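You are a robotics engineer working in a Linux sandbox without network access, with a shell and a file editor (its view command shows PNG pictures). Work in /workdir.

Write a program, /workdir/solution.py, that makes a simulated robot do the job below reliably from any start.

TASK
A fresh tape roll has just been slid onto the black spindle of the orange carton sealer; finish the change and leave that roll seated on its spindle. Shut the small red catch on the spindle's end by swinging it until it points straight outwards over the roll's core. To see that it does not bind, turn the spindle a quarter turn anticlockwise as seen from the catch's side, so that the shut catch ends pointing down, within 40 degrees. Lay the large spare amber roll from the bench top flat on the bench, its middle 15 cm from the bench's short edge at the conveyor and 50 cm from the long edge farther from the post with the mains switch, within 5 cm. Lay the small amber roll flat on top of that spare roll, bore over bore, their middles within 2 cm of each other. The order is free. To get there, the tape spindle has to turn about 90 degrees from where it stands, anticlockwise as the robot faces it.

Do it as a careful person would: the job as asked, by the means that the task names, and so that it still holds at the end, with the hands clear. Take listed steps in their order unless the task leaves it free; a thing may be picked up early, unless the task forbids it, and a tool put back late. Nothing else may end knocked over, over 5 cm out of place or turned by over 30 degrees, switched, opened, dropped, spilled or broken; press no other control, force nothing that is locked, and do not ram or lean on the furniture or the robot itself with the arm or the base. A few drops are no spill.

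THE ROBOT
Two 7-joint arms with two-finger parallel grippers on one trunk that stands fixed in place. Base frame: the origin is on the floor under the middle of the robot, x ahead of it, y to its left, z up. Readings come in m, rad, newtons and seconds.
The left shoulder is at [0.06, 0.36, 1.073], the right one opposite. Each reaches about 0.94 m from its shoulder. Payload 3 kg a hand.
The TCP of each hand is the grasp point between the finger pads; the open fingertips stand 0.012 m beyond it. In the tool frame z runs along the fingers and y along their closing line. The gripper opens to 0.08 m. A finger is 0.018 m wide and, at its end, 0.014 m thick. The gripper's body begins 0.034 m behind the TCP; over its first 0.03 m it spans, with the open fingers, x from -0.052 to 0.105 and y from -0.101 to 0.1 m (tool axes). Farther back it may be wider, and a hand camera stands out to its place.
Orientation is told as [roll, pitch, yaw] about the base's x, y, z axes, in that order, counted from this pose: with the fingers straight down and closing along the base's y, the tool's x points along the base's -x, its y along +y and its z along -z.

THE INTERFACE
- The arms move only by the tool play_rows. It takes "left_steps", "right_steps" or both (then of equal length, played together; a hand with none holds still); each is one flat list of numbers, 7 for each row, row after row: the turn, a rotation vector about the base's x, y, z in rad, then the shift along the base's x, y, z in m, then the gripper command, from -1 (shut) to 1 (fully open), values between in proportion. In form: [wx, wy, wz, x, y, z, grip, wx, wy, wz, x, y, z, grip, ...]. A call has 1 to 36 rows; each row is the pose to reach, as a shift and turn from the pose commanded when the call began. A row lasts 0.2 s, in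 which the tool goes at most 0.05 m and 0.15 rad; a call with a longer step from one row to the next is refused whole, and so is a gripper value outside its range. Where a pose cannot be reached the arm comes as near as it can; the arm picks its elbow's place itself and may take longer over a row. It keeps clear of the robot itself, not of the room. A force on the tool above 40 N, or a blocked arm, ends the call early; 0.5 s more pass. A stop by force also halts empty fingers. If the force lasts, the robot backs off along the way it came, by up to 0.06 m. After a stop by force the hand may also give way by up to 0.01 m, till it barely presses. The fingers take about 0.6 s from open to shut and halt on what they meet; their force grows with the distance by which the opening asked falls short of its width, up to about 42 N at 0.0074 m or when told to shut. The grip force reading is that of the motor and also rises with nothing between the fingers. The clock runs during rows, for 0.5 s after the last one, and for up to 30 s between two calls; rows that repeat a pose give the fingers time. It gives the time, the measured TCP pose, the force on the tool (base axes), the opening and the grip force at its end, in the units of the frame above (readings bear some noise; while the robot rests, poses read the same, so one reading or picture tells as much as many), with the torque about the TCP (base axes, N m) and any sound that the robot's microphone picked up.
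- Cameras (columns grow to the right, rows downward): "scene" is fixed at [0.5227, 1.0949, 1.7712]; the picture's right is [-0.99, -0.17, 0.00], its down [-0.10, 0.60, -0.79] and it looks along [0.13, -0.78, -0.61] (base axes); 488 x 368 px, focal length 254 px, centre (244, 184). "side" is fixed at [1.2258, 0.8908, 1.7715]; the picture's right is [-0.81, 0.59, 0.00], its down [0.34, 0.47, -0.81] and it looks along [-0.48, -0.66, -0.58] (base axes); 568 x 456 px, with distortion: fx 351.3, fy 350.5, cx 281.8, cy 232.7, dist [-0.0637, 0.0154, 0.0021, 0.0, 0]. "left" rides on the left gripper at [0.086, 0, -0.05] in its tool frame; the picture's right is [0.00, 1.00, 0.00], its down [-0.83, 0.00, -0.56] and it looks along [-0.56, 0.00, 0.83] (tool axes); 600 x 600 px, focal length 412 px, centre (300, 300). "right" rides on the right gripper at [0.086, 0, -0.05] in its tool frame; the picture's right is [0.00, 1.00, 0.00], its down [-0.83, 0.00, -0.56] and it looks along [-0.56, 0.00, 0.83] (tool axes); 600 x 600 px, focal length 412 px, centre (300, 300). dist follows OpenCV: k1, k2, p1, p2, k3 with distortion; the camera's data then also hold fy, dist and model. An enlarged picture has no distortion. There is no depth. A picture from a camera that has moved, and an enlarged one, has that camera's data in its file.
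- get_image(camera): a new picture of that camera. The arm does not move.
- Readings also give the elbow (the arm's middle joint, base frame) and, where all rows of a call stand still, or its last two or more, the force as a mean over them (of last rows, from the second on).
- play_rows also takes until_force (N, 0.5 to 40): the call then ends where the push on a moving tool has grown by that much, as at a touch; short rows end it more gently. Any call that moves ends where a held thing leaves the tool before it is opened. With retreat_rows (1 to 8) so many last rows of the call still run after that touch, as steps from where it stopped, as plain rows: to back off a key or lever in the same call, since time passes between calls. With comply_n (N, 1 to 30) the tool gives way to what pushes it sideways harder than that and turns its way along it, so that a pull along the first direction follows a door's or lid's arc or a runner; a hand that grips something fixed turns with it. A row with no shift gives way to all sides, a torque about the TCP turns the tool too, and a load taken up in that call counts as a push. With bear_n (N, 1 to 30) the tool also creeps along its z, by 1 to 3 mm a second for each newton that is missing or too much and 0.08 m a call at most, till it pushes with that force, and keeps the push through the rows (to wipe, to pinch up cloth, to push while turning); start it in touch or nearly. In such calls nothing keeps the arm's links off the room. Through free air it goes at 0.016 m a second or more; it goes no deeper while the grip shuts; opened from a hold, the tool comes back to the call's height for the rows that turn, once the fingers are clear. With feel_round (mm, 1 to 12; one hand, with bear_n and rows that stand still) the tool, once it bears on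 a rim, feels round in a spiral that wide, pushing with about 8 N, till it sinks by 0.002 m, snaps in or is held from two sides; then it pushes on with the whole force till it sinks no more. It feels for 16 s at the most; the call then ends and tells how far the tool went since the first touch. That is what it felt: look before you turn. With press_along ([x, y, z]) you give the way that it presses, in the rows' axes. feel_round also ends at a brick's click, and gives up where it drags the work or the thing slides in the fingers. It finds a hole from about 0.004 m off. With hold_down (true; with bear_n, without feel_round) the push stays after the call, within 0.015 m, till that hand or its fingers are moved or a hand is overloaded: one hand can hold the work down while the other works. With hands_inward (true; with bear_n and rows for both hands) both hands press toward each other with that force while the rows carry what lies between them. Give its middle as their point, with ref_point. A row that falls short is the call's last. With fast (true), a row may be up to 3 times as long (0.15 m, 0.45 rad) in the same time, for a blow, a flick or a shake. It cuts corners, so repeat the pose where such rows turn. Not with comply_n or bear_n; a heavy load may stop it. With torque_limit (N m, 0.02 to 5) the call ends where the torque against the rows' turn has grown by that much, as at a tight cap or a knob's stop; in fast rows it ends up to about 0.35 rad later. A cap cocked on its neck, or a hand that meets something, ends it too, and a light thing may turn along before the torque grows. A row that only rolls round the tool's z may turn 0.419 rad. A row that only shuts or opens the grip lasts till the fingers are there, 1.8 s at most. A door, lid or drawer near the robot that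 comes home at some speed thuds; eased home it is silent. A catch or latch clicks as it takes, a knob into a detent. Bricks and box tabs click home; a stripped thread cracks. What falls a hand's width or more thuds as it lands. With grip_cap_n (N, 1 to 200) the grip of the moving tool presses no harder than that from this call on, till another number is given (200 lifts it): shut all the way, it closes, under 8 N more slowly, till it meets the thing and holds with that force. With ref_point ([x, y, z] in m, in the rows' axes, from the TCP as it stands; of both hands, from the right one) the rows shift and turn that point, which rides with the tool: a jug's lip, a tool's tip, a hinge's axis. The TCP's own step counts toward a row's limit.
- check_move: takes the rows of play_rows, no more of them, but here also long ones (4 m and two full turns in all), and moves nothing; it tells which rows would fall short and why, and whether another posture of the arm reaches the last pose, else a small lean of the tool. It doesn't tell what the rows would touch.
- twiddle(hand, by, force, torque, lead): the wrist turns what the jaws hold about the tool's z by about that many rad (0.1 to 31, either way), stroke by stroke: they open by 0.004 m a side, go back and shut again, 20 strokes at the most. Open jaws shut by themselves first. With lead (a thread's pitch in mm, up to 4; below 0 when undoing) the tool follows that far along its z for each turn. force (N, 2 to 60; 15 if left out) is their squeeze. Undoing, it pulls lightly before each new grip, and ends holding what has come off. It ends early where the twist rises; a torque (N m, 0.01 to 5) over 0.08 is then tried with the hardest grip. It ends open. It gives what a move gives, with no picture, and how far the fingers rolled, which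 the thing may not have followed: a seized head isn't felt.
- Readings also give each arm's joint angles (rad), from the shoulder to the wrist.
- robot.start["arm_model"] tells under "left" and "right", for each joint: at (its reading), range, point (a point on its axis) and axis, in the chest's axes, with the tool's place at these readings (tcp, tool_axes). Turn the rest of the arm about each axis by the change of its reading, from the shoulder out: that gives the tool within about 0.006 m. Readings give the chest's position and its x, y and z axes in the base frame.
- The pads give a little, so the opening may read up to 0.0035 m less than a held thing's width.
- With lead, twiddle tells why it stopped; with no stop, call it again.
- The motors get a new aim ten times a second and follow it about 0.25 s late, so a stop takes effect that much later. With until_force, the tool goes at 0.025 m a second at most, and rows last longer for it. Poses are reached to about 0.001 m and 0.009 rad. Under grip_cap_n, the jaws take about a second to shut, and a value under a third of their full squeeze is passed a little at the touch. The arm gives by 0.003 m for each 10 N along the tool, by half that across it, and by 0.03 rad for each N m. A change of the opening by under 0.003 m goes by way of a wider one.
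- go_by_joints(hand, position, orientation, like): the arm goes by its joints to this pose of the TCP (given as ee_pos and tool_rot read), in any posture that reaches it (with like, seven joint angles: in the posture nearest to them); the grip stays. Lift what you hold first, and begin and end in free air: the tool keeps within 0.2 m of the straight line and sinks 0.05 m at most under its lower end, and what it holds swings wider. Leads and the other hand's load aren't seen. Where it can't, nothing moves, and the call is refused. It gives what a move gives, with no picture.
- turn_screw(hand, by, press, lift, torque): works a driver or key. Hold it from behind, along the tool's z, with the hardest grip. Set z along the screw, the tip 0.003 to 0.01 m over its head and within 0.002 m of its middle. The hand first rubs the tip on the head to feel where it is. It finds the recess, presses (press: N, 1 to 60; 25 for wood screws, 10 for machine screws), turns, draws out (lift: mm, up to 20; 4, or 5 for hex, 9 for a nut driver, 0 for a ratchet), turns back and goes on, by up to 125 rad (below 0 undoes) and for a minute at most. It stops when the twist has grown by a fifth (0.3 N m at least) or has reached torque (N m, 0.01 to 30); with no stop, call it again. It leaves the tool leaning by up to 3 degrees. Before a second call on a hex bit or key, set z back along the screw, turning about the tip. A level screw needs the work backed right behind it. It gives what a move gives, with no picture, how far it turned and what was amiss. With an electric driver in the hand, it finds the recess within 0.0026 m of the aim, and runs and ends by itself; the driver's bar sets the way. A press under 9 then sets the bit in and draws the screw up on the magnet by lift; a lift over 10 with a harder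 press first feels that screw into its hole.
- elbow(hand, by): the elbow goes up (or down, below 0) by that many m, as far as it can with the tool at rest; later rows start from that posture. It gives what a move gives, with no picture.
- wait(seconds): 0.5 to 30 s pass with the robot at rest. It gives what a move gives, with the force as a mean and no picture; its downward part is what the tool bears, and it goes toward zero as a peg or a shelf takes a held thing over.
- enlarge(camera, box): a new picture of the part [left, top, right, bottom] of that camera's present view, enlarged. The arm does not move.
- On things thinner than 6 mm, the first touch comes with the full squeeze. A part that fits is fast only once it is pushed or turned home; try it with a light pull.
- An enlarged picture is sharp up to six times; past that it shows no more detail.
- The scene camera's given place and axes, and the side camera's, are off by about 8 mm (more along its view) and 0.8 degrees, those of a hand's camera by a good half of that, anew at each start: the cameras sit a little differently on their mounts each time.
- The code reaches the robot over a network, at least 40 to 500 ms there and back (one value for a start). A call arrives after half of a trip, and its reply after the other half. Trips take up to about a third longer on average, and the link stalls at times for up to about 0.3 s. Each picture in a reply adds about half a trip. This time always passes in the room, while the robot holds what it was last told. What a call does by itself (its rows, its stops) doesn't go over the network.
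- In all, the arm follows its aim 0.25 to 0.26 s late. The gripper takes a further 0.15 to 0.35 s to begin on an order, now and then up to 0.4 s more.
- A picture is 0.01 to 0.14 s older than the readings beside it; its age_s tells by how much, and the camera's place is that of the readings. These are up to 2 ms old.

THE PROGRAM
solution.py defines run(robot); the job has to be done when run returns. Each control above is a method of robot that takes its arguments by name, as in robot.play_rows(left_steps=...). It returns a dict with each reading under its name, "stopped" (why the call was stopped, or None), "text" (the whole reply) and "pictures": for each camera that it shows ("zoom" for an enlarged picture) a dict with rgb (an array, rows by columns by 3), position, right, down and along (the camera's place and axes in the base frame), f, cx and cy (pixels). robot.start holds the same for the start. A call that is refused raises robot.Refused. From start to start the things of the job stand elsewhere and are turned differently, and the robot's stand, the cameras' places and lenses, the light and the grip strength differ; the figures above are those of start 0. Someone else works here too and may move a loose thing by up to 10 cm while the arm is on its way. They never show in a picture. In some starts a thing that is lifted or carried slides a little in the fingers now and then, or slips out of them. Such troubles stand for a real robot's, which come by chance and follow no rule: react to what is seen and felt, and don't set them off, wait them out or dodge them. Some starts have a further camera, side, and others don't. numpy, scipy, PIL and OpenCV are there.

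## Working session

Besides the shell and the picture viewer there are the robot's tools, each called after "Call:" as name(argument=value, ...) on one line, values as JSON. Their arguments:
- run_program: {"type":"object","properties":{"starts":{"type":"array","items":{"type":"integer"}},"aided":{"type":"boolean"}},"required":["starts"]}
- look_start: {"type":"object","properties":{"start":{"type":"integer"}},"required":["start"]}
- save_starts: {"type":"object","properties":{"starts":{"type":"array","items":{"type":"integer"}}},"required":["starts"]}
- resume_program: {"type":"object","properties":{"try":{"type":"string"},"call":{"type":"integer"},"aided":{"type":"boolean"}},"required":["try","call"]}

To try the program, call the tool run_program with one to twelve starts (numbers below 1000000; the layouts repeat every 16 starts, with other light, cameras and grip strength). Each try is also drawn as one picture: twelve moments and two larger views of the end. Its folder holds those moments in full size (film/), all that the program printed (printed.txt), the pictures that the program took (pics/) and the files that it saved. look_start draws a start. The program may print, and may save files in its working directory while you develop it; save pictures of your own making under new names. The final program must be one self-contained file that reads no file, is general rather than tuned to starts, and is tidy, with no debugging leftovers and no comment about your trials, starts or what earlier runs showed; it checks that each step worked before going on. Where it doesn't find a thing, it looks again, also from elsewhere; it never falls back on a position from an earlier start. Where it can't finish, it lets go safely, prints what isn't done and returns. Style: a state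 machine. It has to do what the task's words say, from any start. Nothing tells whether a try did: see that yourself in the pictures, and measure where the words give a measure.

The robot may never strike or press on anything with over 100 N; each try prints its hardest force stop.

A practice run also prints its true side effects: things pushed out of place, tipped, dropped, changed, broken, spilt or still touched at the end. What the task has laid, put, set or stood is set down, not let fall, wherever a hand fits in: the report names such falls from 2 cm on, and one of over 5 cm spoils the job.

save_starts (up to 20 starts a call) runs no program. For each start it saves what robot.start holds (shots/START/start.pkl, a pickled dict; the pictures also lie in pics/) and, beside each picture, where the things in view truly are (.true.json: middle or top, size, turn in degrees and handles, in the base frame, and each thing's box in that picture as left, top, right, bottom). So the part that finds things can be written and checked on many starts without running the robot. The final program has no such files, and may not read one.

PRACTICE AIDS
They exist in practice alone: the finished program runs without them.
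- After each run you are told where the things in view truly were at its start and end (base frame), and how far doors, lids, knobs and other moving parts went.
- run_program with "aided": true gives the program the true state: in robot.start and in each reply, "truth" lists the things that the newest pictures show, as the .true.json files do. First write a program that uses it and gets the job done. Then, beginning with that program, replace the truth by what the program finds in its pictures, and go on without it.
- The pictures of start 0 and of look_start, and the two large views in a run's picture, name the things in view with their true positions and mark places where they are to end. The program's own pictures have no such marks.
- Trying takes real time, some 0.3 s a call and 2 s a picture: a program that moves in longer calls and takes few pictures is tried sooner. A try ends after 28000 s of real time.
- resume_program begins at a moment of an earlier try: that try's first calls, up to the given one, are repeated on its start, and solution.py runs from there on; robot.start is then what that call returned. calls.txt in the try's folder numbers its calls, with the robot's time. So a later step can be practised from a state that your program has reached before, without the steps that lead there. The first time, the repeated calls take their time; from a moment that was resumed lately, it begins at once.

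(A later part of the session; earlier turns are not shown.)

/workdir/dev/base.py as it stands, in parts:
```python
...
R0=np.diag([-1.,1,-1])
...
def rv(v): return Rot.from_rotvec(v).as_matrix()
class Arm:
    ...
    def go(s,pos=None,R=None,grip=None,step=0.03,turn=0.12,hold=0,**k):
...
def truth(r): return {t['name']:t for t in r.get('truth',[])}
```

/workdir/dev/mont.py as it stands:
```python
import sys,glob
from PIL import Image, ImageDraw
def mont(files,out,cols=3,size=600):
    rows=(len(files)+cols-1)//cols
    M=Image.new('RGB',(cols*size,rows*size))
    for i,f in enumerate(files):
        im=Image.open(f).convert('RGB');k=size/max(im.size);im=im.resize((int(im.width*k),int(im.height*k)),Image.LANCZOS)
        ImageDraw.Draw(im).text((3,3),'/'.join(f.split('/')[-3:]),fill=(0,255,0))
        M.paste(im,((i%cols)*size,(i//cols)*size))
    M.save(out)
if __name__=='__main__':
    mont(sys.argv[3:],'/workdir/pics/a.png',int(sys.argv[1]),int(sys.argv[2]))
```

View /workdir/pics/a.png

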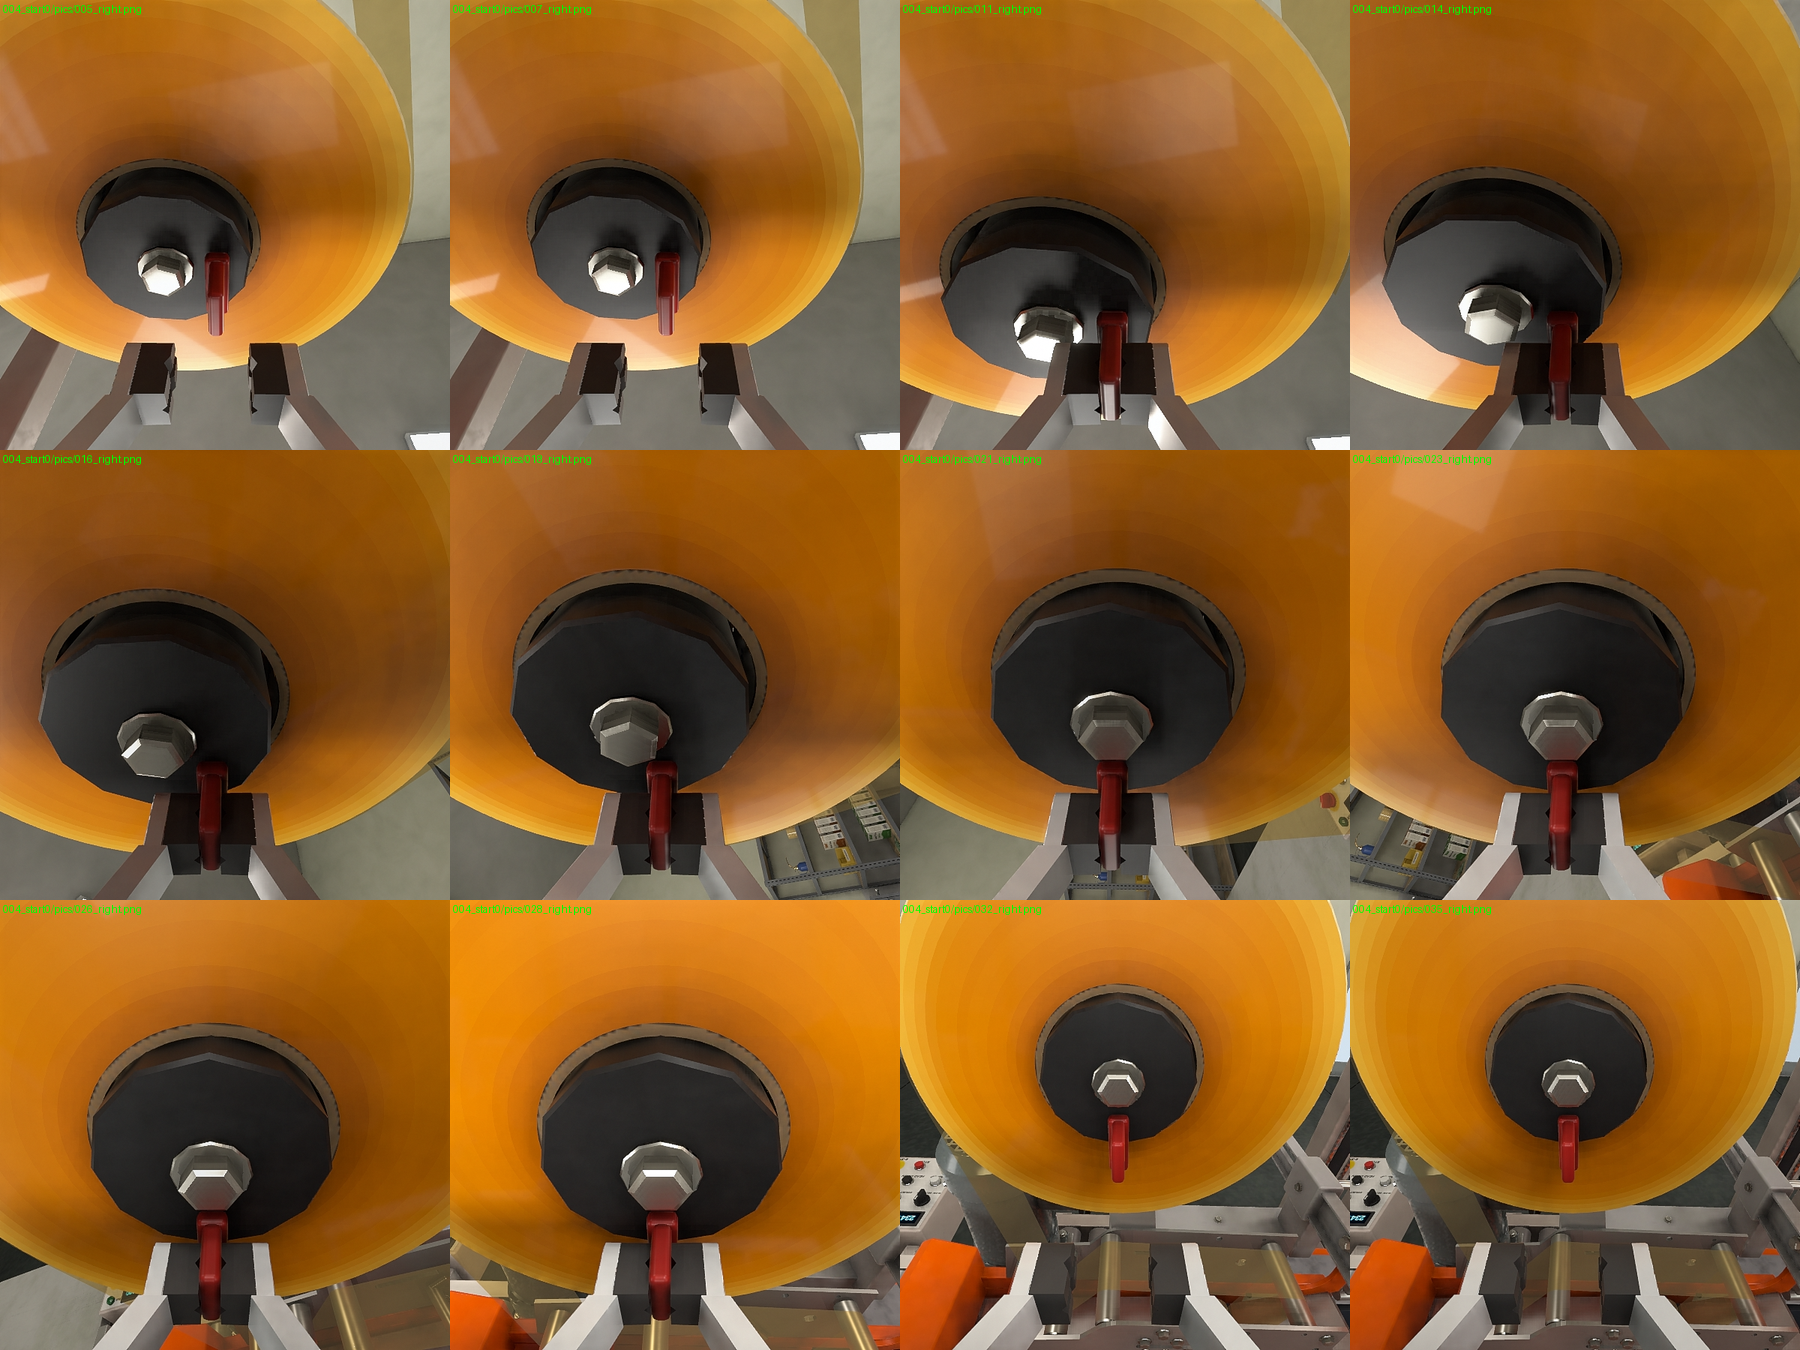

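```bash
cd /workdir/dev; python3 -c "
from PIL import Image
L=[(0,'side',(330,10,450,150)),(4,'side',(330,30,450,170)),(6,'side',(310,20,430,160)),(9,'scene',(0,0,150,170)),(15,'scene',(0,0,150,170)),(12,'scene',(280,10,400,150))]
M=Image.new('RGB',(1500,1160))
for k,(i,c,b) in enumerate(L):
    im=Image.open(f'/workdir/shots/{i}/pics/000_{c}.png').crop(b).resize((500,580),Image.LANCZOS);M.paste(im,((k%3)*500,(k//3)*580))
M.save('/workdir/pics/a.png')"
cat > p4.py <<'E'
import numpy as np
np.set_printoptions(precision=3,suppress=True,linewidth=200)
sh=np.array([.06,.36,1.073])
for name,rad,z in [('large',.0715,.752),('small',.0465,.802)]:
  for goal in [(0.93,0.47),(0.93,0.42)]:
    print(name,goal)
    for a in [-60,-45,-30,0,30,45,60,75]:
        row=[]
        for tilt in [0,10,15,20,25,30,35]:
            out=np.array([-np.cos(np.radians(a)),np.sin(np.radians(a)),0])
            pos=np.r_[goal,z]+rad*out
            tang=np.cross([0,0,1],out)
            if tang@(pos-sh)<0: tang=-tang
            zt=np.cos(np.radians(tilt))*np.array([0,0,-1])+np.sin(np.radians(tilt))*tang
            w=pos-0.207*zt
            v=w-sh; al=v@zt; pr=np.sqrt(v@v-al*al)-0.088
            row.append(np.hypot(al,pr))
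        print('  ',a,np.array(row))
E
python3 p4.py
```

```text
large (0.93, 0.47)
   -60 [0.756 0.73  0.719 0.709 0.7   0.693 0.687]
   -45 [0.742 0.722 0.714 0.706 0.699 0.693 0.688]
   -30 [0.732 0.72  0.715 0.71  0.706 0.703 0.701]
   0 [0.727 0.724 0.723 0.723 0.723 0.724 0.726]
   30 [0.742 0.722 0.713 0.706 0.699 0.693 0.689]
   45 [0.756 0.73  0.719 0.709 0.7   0.693 0.686]
   60 [0.772 0.743 0.73  0.718 0.709 0.7   0.694]
   75 [0.79  0.759 0.746 0.734 0.723 0.715 0.709]
large (0.93, 0.42)
   -60 [0.755 0.728 0.716 0.706 0.697 0.689 0.683]
   -45 [0.74  0.719 0.709 0.701 0.694 0.688 0.682]
   -30 [0.729 0.715 0.709 0.704 0.699 0.696 0.693]
   0 [0.722 0.72  0.721 0.722 0.723 0.725 0.727]
   30 [0.735 0.716 0.708 0.701 0.695 0.69  0.686]
   45 [0.748 0.723 0.712 0.703 0.694 0.687 0.681]
   60 [0.764 0.735 0.722 0.711 0.701 0.693 0.687]
   75 [0.782 0.751 0.737 0.725 0.715 0.707 0.7  ]
small (0.93, 0.47)
   -60 [0.764 0.737 0.726 0.715 0.705 0.697 0.69 ]
   -45 [0.755 0.735 0.725 0.717 0.71  0.703 0.698]
   -30 [0.749 0.736 0.731 0.726 0.721 0.718 0.715]
   0 [0.746 0.742 0.741 0.74  0.741 0.741 0.742]
   30 [0.755 0.735 0.726 0.717 0.71  0.704 0.698]
   45 [0.764 0.737 0.725 0.715 0.705 0.697 0.69 ]
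   60 [0.775 0.744 0.73  0.718 0.707 0.698 0.69 ]
   75 [0.786 0.754 0.739 0.726 0.715 0.706 0.698]
small (0.93, 0.42)
   -60 [0.762 0.734 0.721 0.71  0.7   0.692 0.684]
   -45 [0.752 0.73  0.72  0.711 0.703 0.696 0.69 ]
   -30 [0.745 0.731 0.724 0.718 0.714 0.709 0.706]
   0 [0.74  0.739 0.739 0.739 0.74  0.742 0.744]
   30 [0.749 0.73  0.721 0.714 0.707 0.701 0.697]
   45 [0.757 0.732 0.72  0.71  0.701 0.693 0.686]
   60 [0.767 0.737 0.724 0.712 0.701 0.692 0.685]
   75 [0.779 0.747 0.732 0.719 0.708 0.699 0.691]
```

View /workdir/pics/a.png

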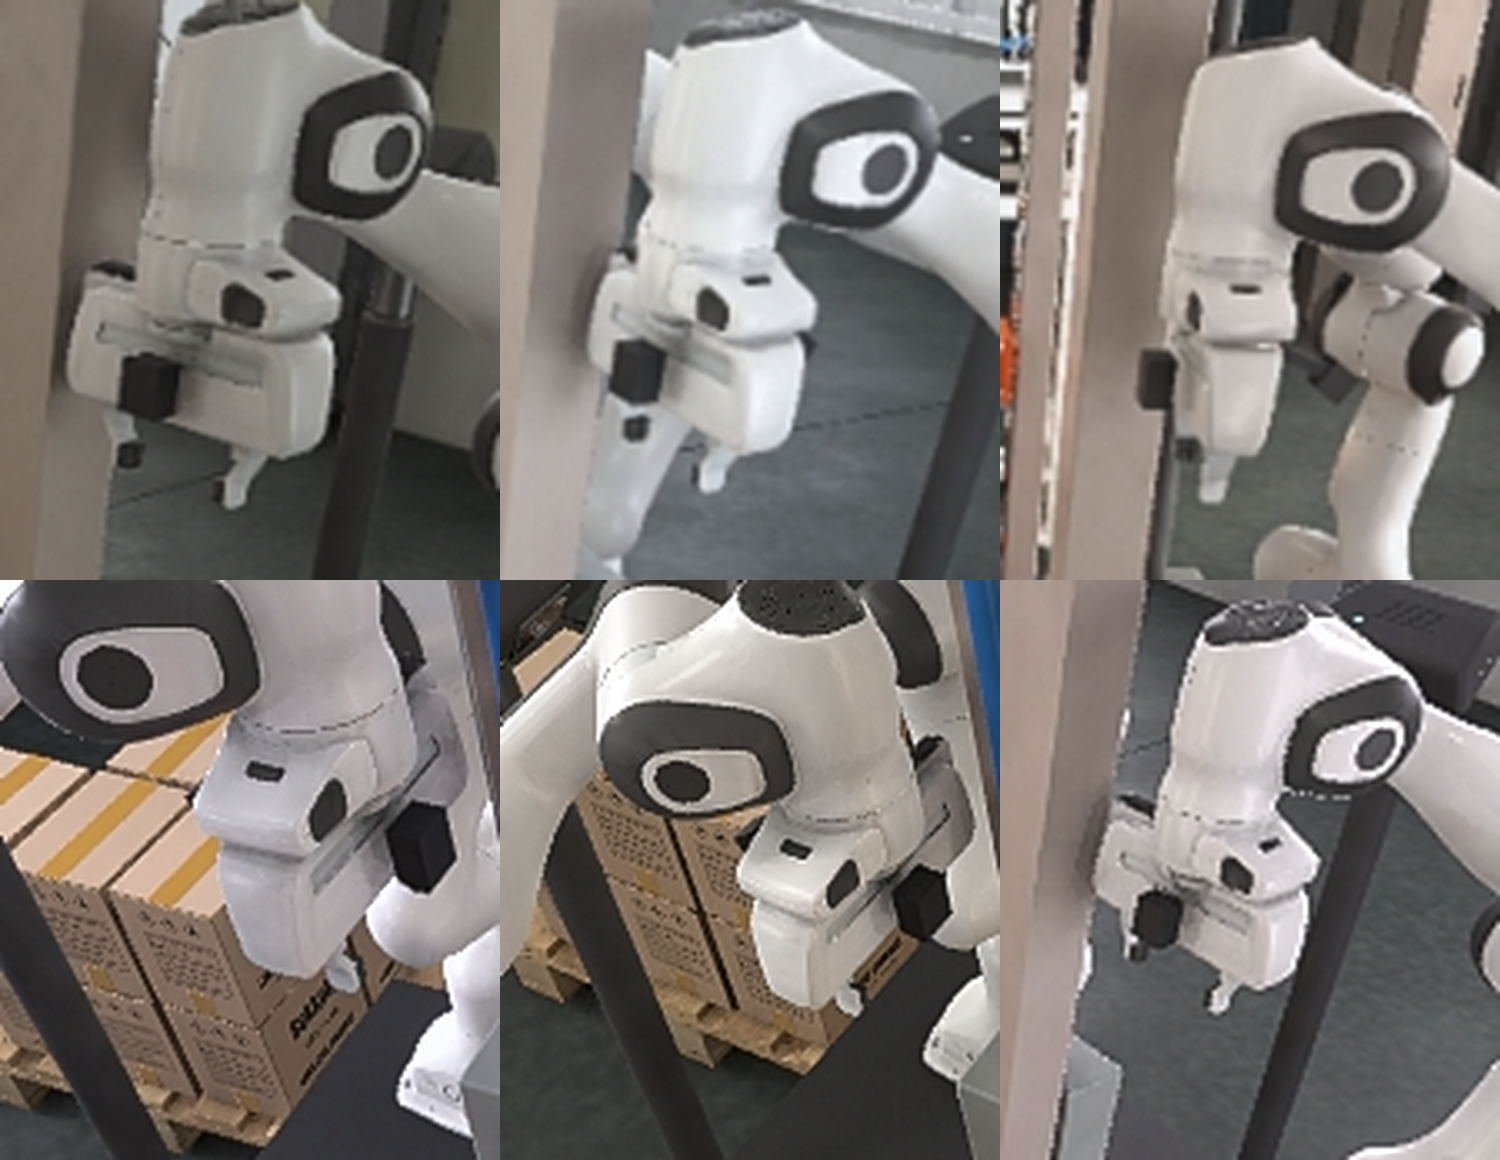

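```bash
cd /workdir; cat dev/base.py > solution.py; cat >> solution.py <<'E'
UP=np.array([0,0,1.])
def unit(a): return np.array([np.cos(a),np.sin(a),0])
def grip_axes(out,tilt):
    t=unit(out-np.pi/2);z=-np.cos(tilt)*UP+np.sin(tilt)*t;x=np.cos(tilt)*t+np.sin(tilt)*UP
    return np.array([x,np.cross(z,x),z]).T
def look_pose(target,R,d):
    along=R@np.array([-.562,0,.827]);return target-d*along-R@np.array([.086,0,-.05])
def st(robot):
    r=robot.get_image(camera='left');T=truth(r)
    for n in ('spare machine tape roll','hand tape roll'):
        if n in T: print('   ',n,T[n]['centre'],T[n]['tilt'],T[n]['foot_top_z'])
    return T
def run(robot):
    L=Arm(robot,'left');R=Arm(robot,'right')
    T=truth(robot.start);big=np.array(T['spare machine tape roll']['centre']);sm=np.array(T['hand tape roll']['centre'])
    off=np.array(T['tape spindle']['centre'])-[0.824,-0.379,1.311];goal=np.array([.88,.47,.74])+off
    L.go([L.pos[0],0.45,L.pos[2]])
    L.go([0.48,0.52,1.3]);st(robot)
    mid=(big+sm)/2
    A=rv([0,0,-1.2])@rv([0,0.25,0])@R0
    L.go(look_pose(mid,A,.5),A);st(robot)
    G=grip_axes(np.radians(135),np.radians(25))
    L.go(look_pose(mid,G,.45),G);st(robot)
    for name,rad,op,z in (('spare machine tape roll',.0715,1,0),('hand tape roll',.0465,0.1,.048)):
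        T=st(robot);c=np.array(T[name]['centre'])
        g=c+unit(np.radians(135))*rad+UP*(0.024-0.013)
        L.go(g+UP*0.1,G,grip=op);T=st(robot)
        c=np.array(T[name]['centre']);g=c+unit(np.radians(135))*rad+UP*(0.024-0.013)
        L.go(g+UP*0.04,G);st(robot)
        L.go(g,G,step=.005,until_force=6)
        L.go(grip=-1,hold=3);st(robot)
        L.go(L.pos+UP*(0.02+z),step=.005,hold=2);st(robot)
        p=goal+unit(np.radians(135))*rad+UP*(0.011+z)
        L.go(p+UP*.02,G,step=.015,hold=2);st(robot)
        L.go(p-UP*.01,step=.003,until_force=8,hold=0);st(robot)
        L.go(grip=op,hold=3)
        L.go(L.pos+UP*.05,step=.01);st(robot)
        L.go(L.pos+[-.1,0,.15]);st(robot)
    robot.get_image(camera='side')
E
```

```text
(no output)
```

Call:
run_program(starts=[1], aided=true)

```text
start 1: the program ran to its end; ended at 68 s after 46 calls; force stops 0; side effects: none; picture: runs/005_start1/film.png
truly, at the start (base frame, m): tape roll catch middle [0.825, -0.359, 1.318], turned to 100.0 degrees (shut 0.0, open 120.0); tape spindle middle [0.874, -0.379, 1.311], turned to 0.0 degrees (shut 0.0, open 360.0); spare machine tape roll middle [0.66, 0.408, 0.74], turned 98.0 degrees; hand tape roll middle [0.694, 0.685, 0.74], turned -37.0 degrees; mains isolator middle [0.317, 0.07, 1.125], turned to 45.0 degrees (shut -45.0, open 45.0)
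truly, at the end (base frame, m): tape roll catch middle [0.825, -0.359, 1.318], turned to 100.0 degrees (shut 0.0, open 120.0); tape spindle middle [0.874, -0.379, 1.311], turned to 0.0 degrees (shut 0.0, open 360.0); spare machine tape roll middle [0.935, 0.47, 0.74], turned 100.0 degrees; hand tape roll middle [0.93, 0.47, 0.788], turned -35.0 degrees; steel roller middle [0.854, 0.28, 0.691], turned to 0.0 degrees (shut 0.0, open 360.0); steel roller middle [0.854, 0.215, 0.691], turned to 0.0 degrees (shut 0.0, open 360.0)
truly, parts that move: tape roll catch turns from 0 (shut) to 120 (open) degrees: 100 at the start, 100 to 100 on the way, 100 at the end; tape spindle turns from 0 (shut) to 360 (open) degrees: 0 at the start, 0 to 0 on the way, 0 at the end; mains isolator turns from -45 (shut) to 45 (open) degrees: 45 at the start, 45 to 45 on the way, 45 at the end; steel roller turns from 0 (shut) to 360 (open) degrees: 0 at the start, 0 to 0 on the way, 0 at the end; steel roller turns from 0 (shut) to 360 (open) degrees: 0 at the start, 0 to 0 on the way, 0 at the end; steel roller turns from 0 (shut) to 360 (open) degrees: 0 at the start, 0 to 0 on the way, 0 at the end; steel roller turns from 0 (shut) to 360 (open) degrees: 0 at the start, 0 to 0 on the way, 0 at the end; main switch turns from -45 (shut) to 45 (open) degrees: 45 at the start, 45 to 45 on the way, 45 at the end
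3  0.031 -2.73 ] elb [0.3319, 0.4754, 1.2107] stop None []
go left t 48.8 pos [0.6626 0.7182 0.7519] rot [0.002, 0.44, -2.353] F [0.7 1.7 0.9] M [-0.12 -0.04  0.06] gap 0.0177 gf 45.2 q [-0.368  0.88  -0.178  1.822 -0.075  0.03  -2.731] elb [0.3296, 0.4805, 1.2129] stop None []
    spare machine tape roll [0.935, 0.47, 0.74] 0 [0.716, 0.764]
    hand tape roll [0.696, 0.686, 0.74] 0 [0.716, 0.764]
go left t 52.8 pos [0.6617 0.7203 0.8194] rot [-0.002, 0.44, -2.355] F [ 0.2  0.7 -1. ] M [0.08 0.04 0.02] gap 0.0177 gf 45.6 q [-0.351  0.721 -0.194  1.892 -0.058  0.119 -2.77 ] elb [0.3075, 0.4684, 1.2583] stop None []
    spare machine tape roll [0.935, 0.47, 0.74] 0 [0.716, 0.764]
    hand tape roll [0.695, 0.689, 0.807] 0 [0.783, 0.831]
go left t 58.6 pos [0.8978 0.5035 0.8193] rot [0.002, 0.431, -2.358] F [-0.2  0.6 -1.2] M [ 0.07  0.05 -0.01] gap 0.0177 gf 45.2 q [ 0.     1.23  -0.264  0.892 -0.052  0.703 -2.374] elb [0.3824, 0.3799, 1.1031] stop None []
    spare machine tape roll [0.935, 0.47, 0.74] 0 [0.716, 0.764]
    hand tape roll [0.93, 0.471, 0.807] 1 [0.782, 0.832]
go left t 61.4 pos [0.8989 0.5023 0.7999] rot [0.003, 0.436, -2.359] F [ 0.   0.3 -0.2] M [ 0.08  0.01 -0.02] gap 0.0177 gf 45.4 q [-0.005  1.283 -0.26   0.845 -0.059  0.691 -2.36 ] elb [0.3846, 0.3853, 1.0856] stop stopped in row 10 (left hand): the force on the tool changed by as much as was asked; the commanded pose now lies on the row's line, as far along as the tool got []
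    spare machine tape roll [0.935, 0.47, 0.74] 0 [0.716, 0.764]
    hand tape roll [0.932, 0.47, 0.788] 0 [0.764, 0.812]
go left t 63.4 pos [0.8973 0.5022 0.7999] rot [0.004, 0.438, -2.358] F [ 0.3 -0.2 -0.4] M [ 0.03 -0.02  0.04] gap 0.0438 gf 0.0 q [-0.002  1.272 -0.262  0.866 -0.061  0.682 -2.358] elb [0.3849, 0.3832, 1.092] stop None []
go left t 65.3 pos [0.8976 0.5022 0.851 ] rot [0.004, 0.438, -2.358] F [ 0.7 -0.6  0.4] M [ 0.    0.   -0.01] gap 0.0438 gf 0.1 q [ 0.005  1.155 -0.257  0.949 -0.072  0.714 -2.374] elb [0.3814, 0.3777, 1.1273] stop None []
    spare machine tape roll [0.935, 0.47, 0.74] 0 [0.716, 0.764]
    hand tape roll [0.93, 0.47, 0.788] 0 [0.764, 0.812]
go left t 67.5 pos [0.7968 0.502  1.0004] rot [0.002, 0.434, -2.36] F [0.2 0.3 0. ] M [-0.03 -0.02 -0.01] gap 0.0438 gf 0.0 q [ 0.12   0.552 -0.33   1.627 -0.145  0.641 -2.393] elb [0.2957, 0.3608, 1.3006] stop None []
    spare machine tape roll [0.935, 0.47, 0.74] 0 [0.716, 0.764]
    hand tape roll [0.93, 0.47, 0.788] 0 [0.764, 0.812]
```

```bash
cd /workdir; head -40 runs/005_start1/printed.txt | cut -c1-190 | grep -v 'hand tape';  python3 dev/mont.py 5 400 $(ls runs/005_start1/pics/*.png | grep -v 000_)
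```

```text
go left t 2.7 pos [0.2988 0.4484 1.4616] rot [-0.004, 0.0, -0.002] F [ 1.2 -0.5 -0.1] M [ 0.05 -0.01 -0.01] gap 0.0799 gf 0.0 q [ 0.419 -0.648 -0.318  1.529 -0.234  2.222  0.016] elb [-0.046
go left t 5.1 pos [0.4785 0.5236 1.3   ] rot [-0.001, 0.003, 0.0] F [-0.5  0.1  0.8] M [ 0.   -0.02 -0.04] gap 0.0799 gf 0.0 q [ 0.473 -0.405 -0.644  1.799 -0.239  1.672 -0.155] elb [0.0268,
    spare machine tape roll [0.66, 0.408, 0.74] 0 [0.716, 0.764]
go left t 8.9 pos [0.6427 0.6384 1.1425] rot [-0.002, 0.246, -1.199] F [-0.7  1.1 -0.1] M [0.01 0.01 0.  ] gap 0.0799 gf 0.0 q [ 0.349  0.384 -0.878  1.546  0.049  1.316 -1.698] elb [0.2404,
    spare machine tape roll [0.66, 0.408, 0.74] 0 [0.716, 0.764]
go left t 12.5 pos [0.6892 0.5553 1.1007] rot [0.003, 0.44, -2.353] F [ 1.4 -0.3 -0.1] M [ 0.    0.06 -0.04] gap 0.0799 gf 0.2 q [ 0.391  0.175 -0.689  1.948 -0.159  0.677 -2.519] elb [0.190
    spare machine tape roll [0.66, 0.408, 0.74] 0 [0.716, 0.764]
    spare machine tape roll [0.66, 0.408, 0.74] 0 [0.716, 0.764]
go left t 15.6 pos [0.6091 0.4601 0.8514] rot [0.0, 0.431, -2.358] F [ 0.1  0.8 -0.2] M [-0.04  0.01 -0.01] gap 0.0799 gf 0.1 q [ 0.525  0.443 -0.674  2.402 -0.213  0.056 -2.201] elb [0.251,
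    spare machine tape roll [0.66, 0.408, 0.74] 0 [0.716, 0.764]
go left t 17.0 pos [0.6091 0.4567 0.7918] rot [-0.002, 0.438, -2.36] F [ 0.8  0.  -0.4] M [0.01 0.   0.01] gap 0.0799 gf 0.0 q [ 0.45   0.611 -0.583  2.36  -0.195 -0.068 -2.154] elb [0.2927,
    spare machine tape roll [0.66, 0.408, 0.74] 0 [0.716, 0.764]
go left t 19.6 pos [0.6091 0.4594 0.7513] rot [-0.004, 0.438, -2.36] F [0.  0.  0.3] M [0. 0. 0.] gap 0.0799 gf 0.0 q [ 0.4    0.726 -0.532  2.314 -0.192 -0.136 -2.124] elb [0.3186, 0.2976, 
go left t 21.4 pos [0.6085 0.4589 0.7515] rot [0.004, 0.436, -2.365] F [-2.2 -1.9 -0.1] M [-0.7  -0.39 -0.58] gap 0.0678 gf 44.7 q [ 0.391  0.723 -0.525  2.318 -0.199 -0.145 -2.129] elb [0.3
    spare machine tape roll [0.659, 0.41, 0.74] 0 [0.716, 0.764]
go left t 23.7 pos [0.6081 0.46   0.7713] rot [-0.004, 0.437, -2.362] F [  0.    1.5 -12.5] M [ 0.61  0.68 -0.02] gap 0.0678 gf 44.8 q [ 0.417  0.665 -0.555  2.34  -0.209 -0.105 -2.133] elb 
    spare machine tape roll [0.659, 0.411, 0.76] 0 [0.735, 0.784]
go left t 29.5 pos [0.8806 0.52   0.7703] rot [0.004, 0.434, -2.349] F [  0.6   0.  -12.9] M [0.6  0.67 0.01] gap 0.0678 gf 44.5 q [-0.005  1.262 -0.278  0.974 -0.042  0.586 -2.368] elb [0.3
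    spare machine tape roll [0.932, 0.472, 0.759] 0 [0.735, 0.783]
go left t 32.3 pos [0.8797 0.5191 0.7516] rot [0.004, 0.434, -2.349] F [  0.4   0.2 -12.4] M [0.63 0.64 0.01] gap 0.0678 gf 45.0 q [-0.012  1.307 -0.272  0.937 -0.047  0.578 -2.356] elb [0.3
    spare machine tape roll [0.931, 0.471, 0.74] 0 [0.716, 0.764]
go left t 34.8 pos [0.8811 0.52   0.7516] rot [0.004, 0.434, -2.349] F [-0.3  1.1 -0.3] M [ 0.02 -0.01 -0.02] gap 0.0801 gf 0.0 q [-0.017  1.318 -0.271  0.916 -0.047  0.588 -2.358] elb [0.38
go left t 36.6 pos [0.88  0.519 0.801] rot [0.004, 0.434, -2.349] F [ 0.7 -0.2 -0.5] M [-0.01  0.02  0.02] gap 0.0801 gf 0.0 q [-0.003  1.182 -0.267  1.038 -0.061  0.6   -2.37 ] elb [0.3839,
    spare machine tape roll [0.935, 0.47, 0.74] 0 [0.716, 0.764]
go left t 38.9 pos [0.7787 0.5213 0.9496] rot [0.005, 0.434, -2.351] F [-0.3  0.9 -0.5] M [0.03 0.   0.02] gap 0.0801 gf 0.0 q [ 0.105  0.581 -0.342  1.726 -0.134  0.508 -2.396] elb [0.2968,
    spare machine tape roll [0.935, 0.47, 0.74] 0 [0.716, 0.764]
    spare machine tape roll [0.935, 0.47, 0.74] 0 [0.716, 0.764]
```

View /workdir/pics/a.png

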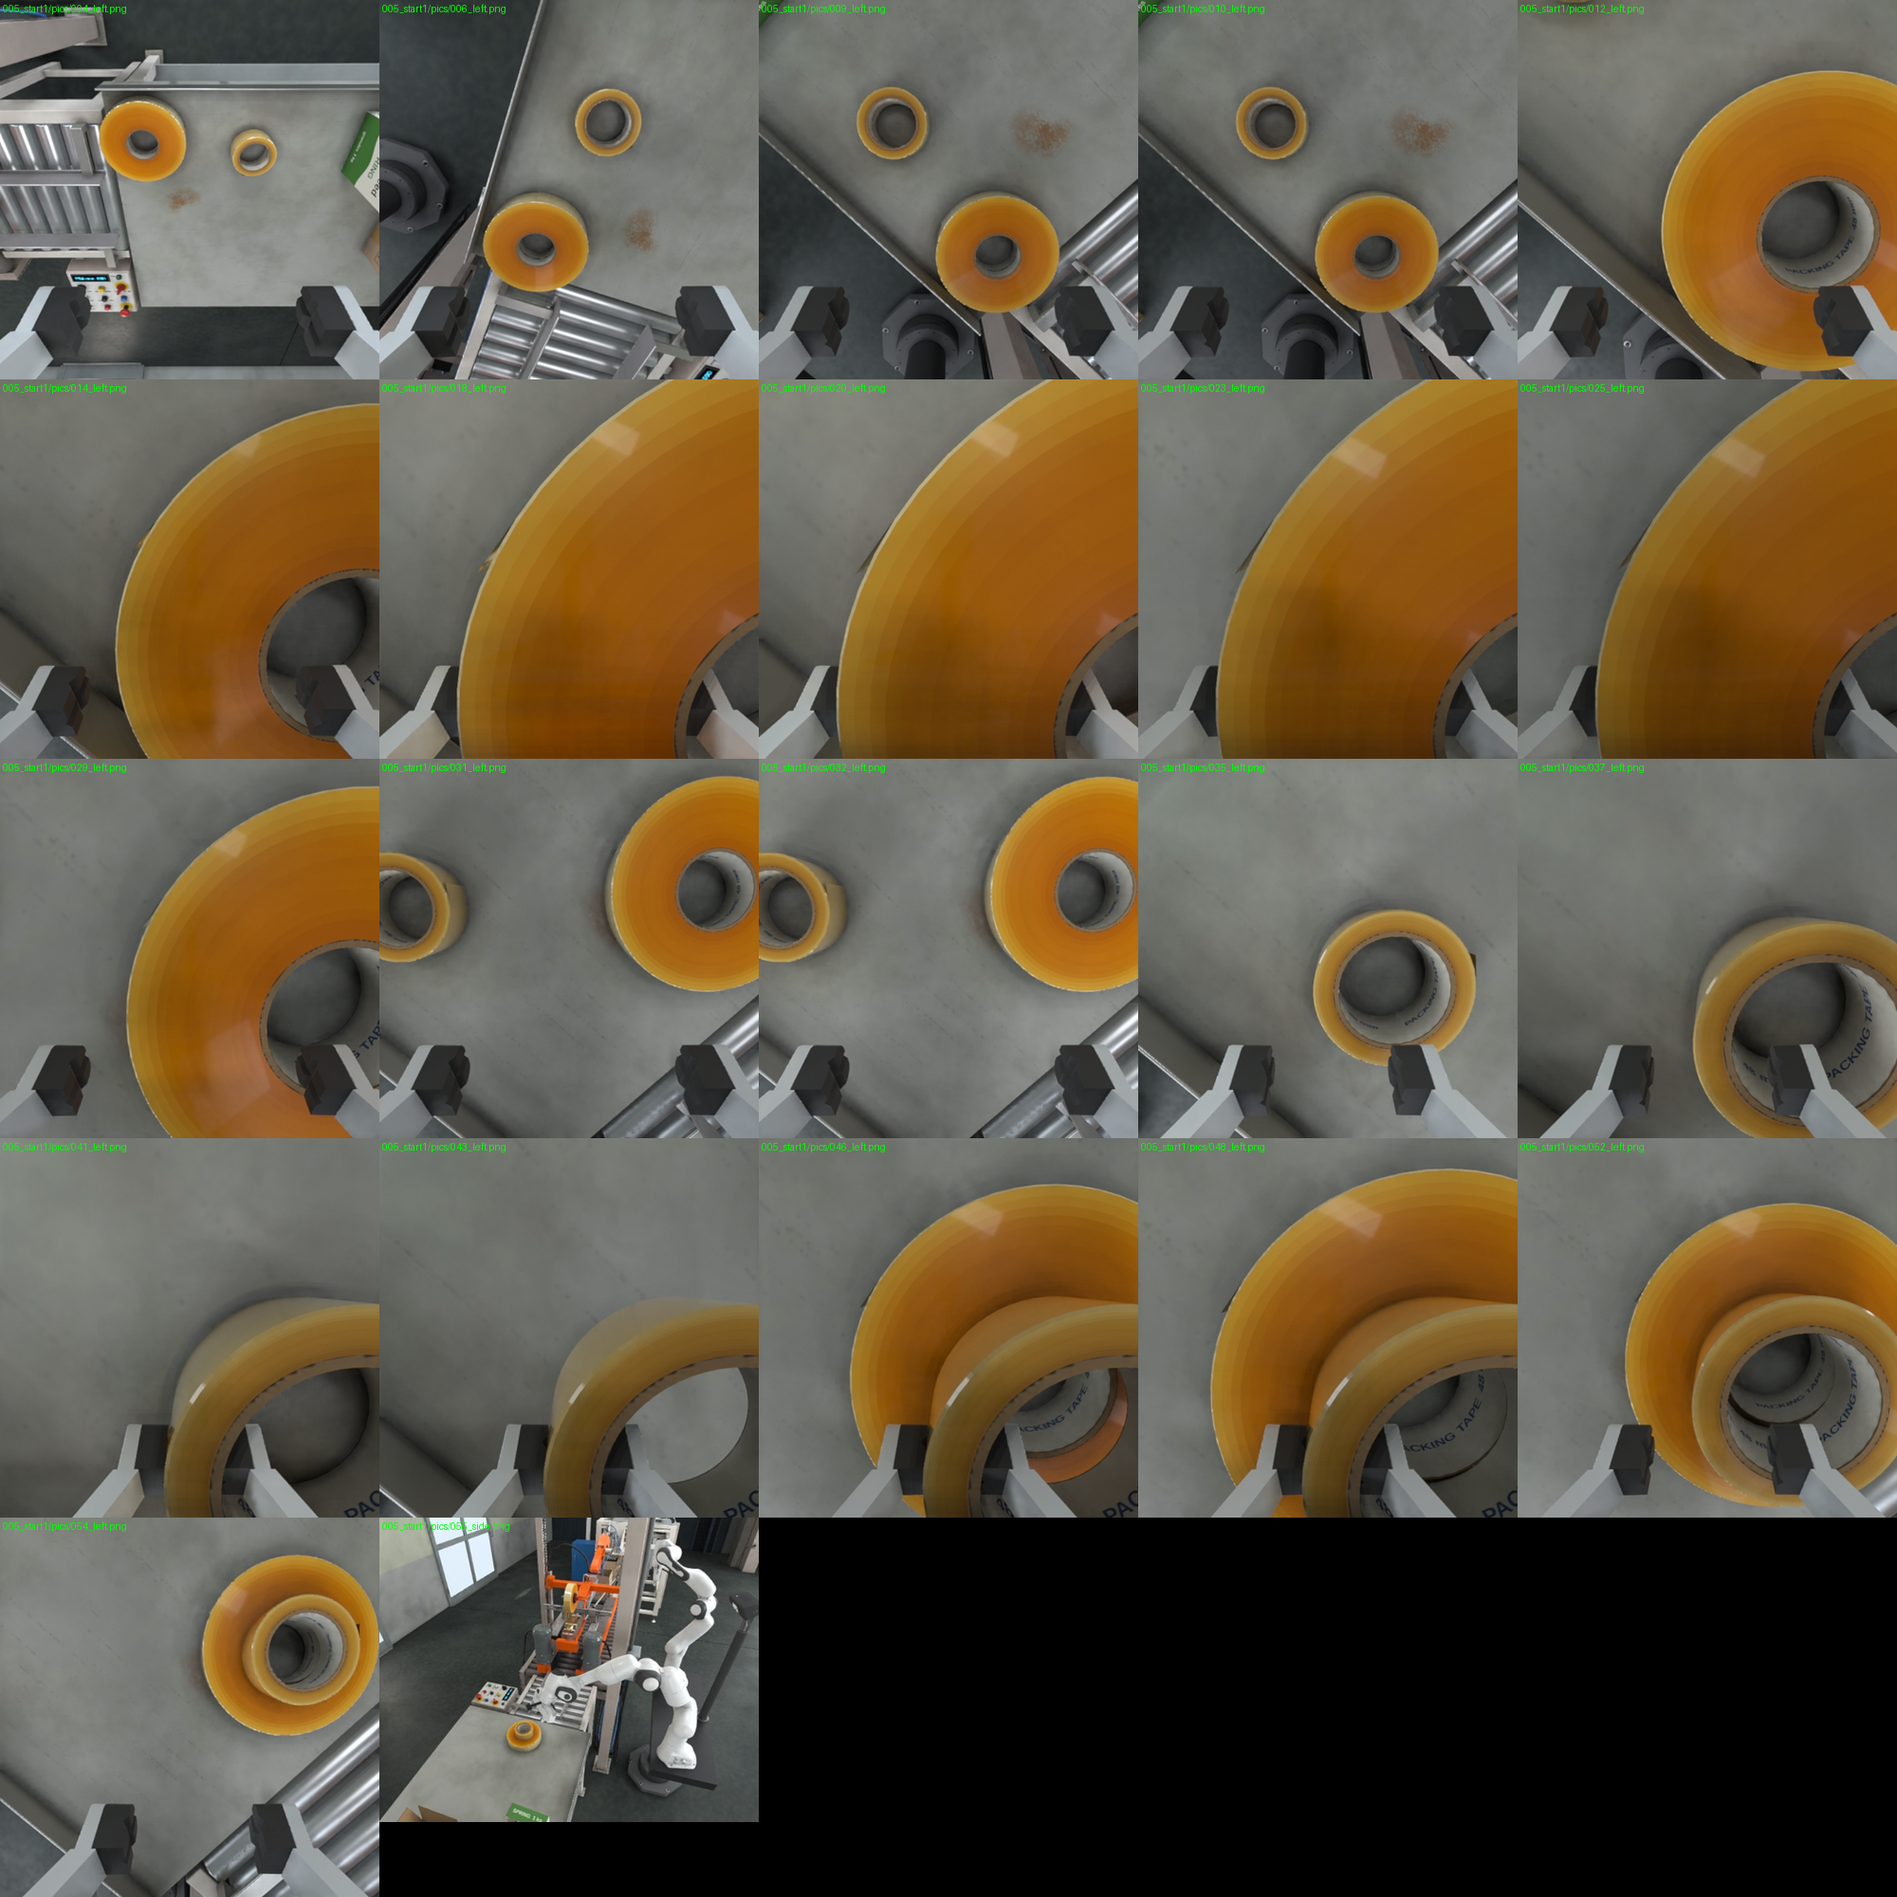

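Call:
save_starts(starts=[16,17,18,19,20,21,22,23,24,25,26,27,28,29,30,31,32,33,34,35])

```text
shots/16: start.pkl, pics/000_scene.true.json, pics/000_right.true.json, pics/000_left.true.json, pics/000_side.true.json
shots/17: start.pkl, pics/000_scene.true.json, pics/000_right.true.json, pics/000_left.true.json, pics/000_side.true.json
shots/18: start.pkl, pics/000_scene.true.json, pics/000_right.true.json, pics/000_left.true.json, pics/000_side.true.json
shots/19: start.pkl, pics/000_scene.true.json, pics/000_right.true.json, pics/000_left.true.json, pics/000_side.true.json
shots/20: start.pkl, pics/000_scene.true.json, pics/000_right.true.json, pics/000_left.true.json, pics/000_side.true.json
shots/21: start.pkl, pics/000_scene.true.json, pics/000_right.true.json, pics/000_left.true.json, pics/000_side.true.json
shots/22: start.pkl, pics/000_scene.true.json, pics/000_right.true.json, pics/000_left.true.json, pics/000_side.true.json
shots/23: start.pkl, pics/000_scene.true.json, pics/000_right.true.json, pics/000_left.true.json, pics/000_side.true.json
shots/24: start.pkl, pics/000_scene.true.json, pics/000_right.true.json, pics/000_left.true.json, pics/000_side.true.json
shots/25: start.pkl, pics/000_scene.true.json, pics/000_right.true.json, pics/000_left.true.json, pics/000_side.true.json
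shots/26: start.pkl, pics/000_scene.true.json, pics/000_right.true.json, pics/000_left.true.json, pics/000_side.true.json
shots/27: start.pkl, pics/000_scene.true.json, pics/000_right.true.json, pics/000_left.true.json, pics/000_side.true.json
shots/28: start.pkl, pics/000_scene.true.json, pics/000_right.true.json, pics/000_left.true.json, pics/000_side.true.json
shots/29: start.pkl, pics/000_scene.true.json, pics/000_right.true.json, pics/000_left.true.json, pics/000_side.true.json
shots/30: start.pkl, pics/000_scene.true.json, pics/000_right.true.json, pics/000_left.true.json, pics/000_side.true.json
shots/31: start.pkl, pics/000_scene.true.json, pics/000_right.true.json, pics/000_left.true.json, pics/000_side.true.json
shots/32: start.pkl, pics/000_scene.true.json, pics/000_right.true.json, pics/000_left.true.json, pics/000_side.true.json
shots/33: start.pkl, pics/000_scene.true.json, pics/000_right.true.json, pics/000_left.true.json, pics/000_side.true.json
shots/34: start.pkl, pics/000_scene.true.json, pics/000_right.true.json, pics/000_left.true.json, pics/000_side.true.json
shots/35: start.pkl, pics/000_scene.true.json, pics/000_right.true.json, pics/000_left.true.json, pics/000_side.true.json
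```

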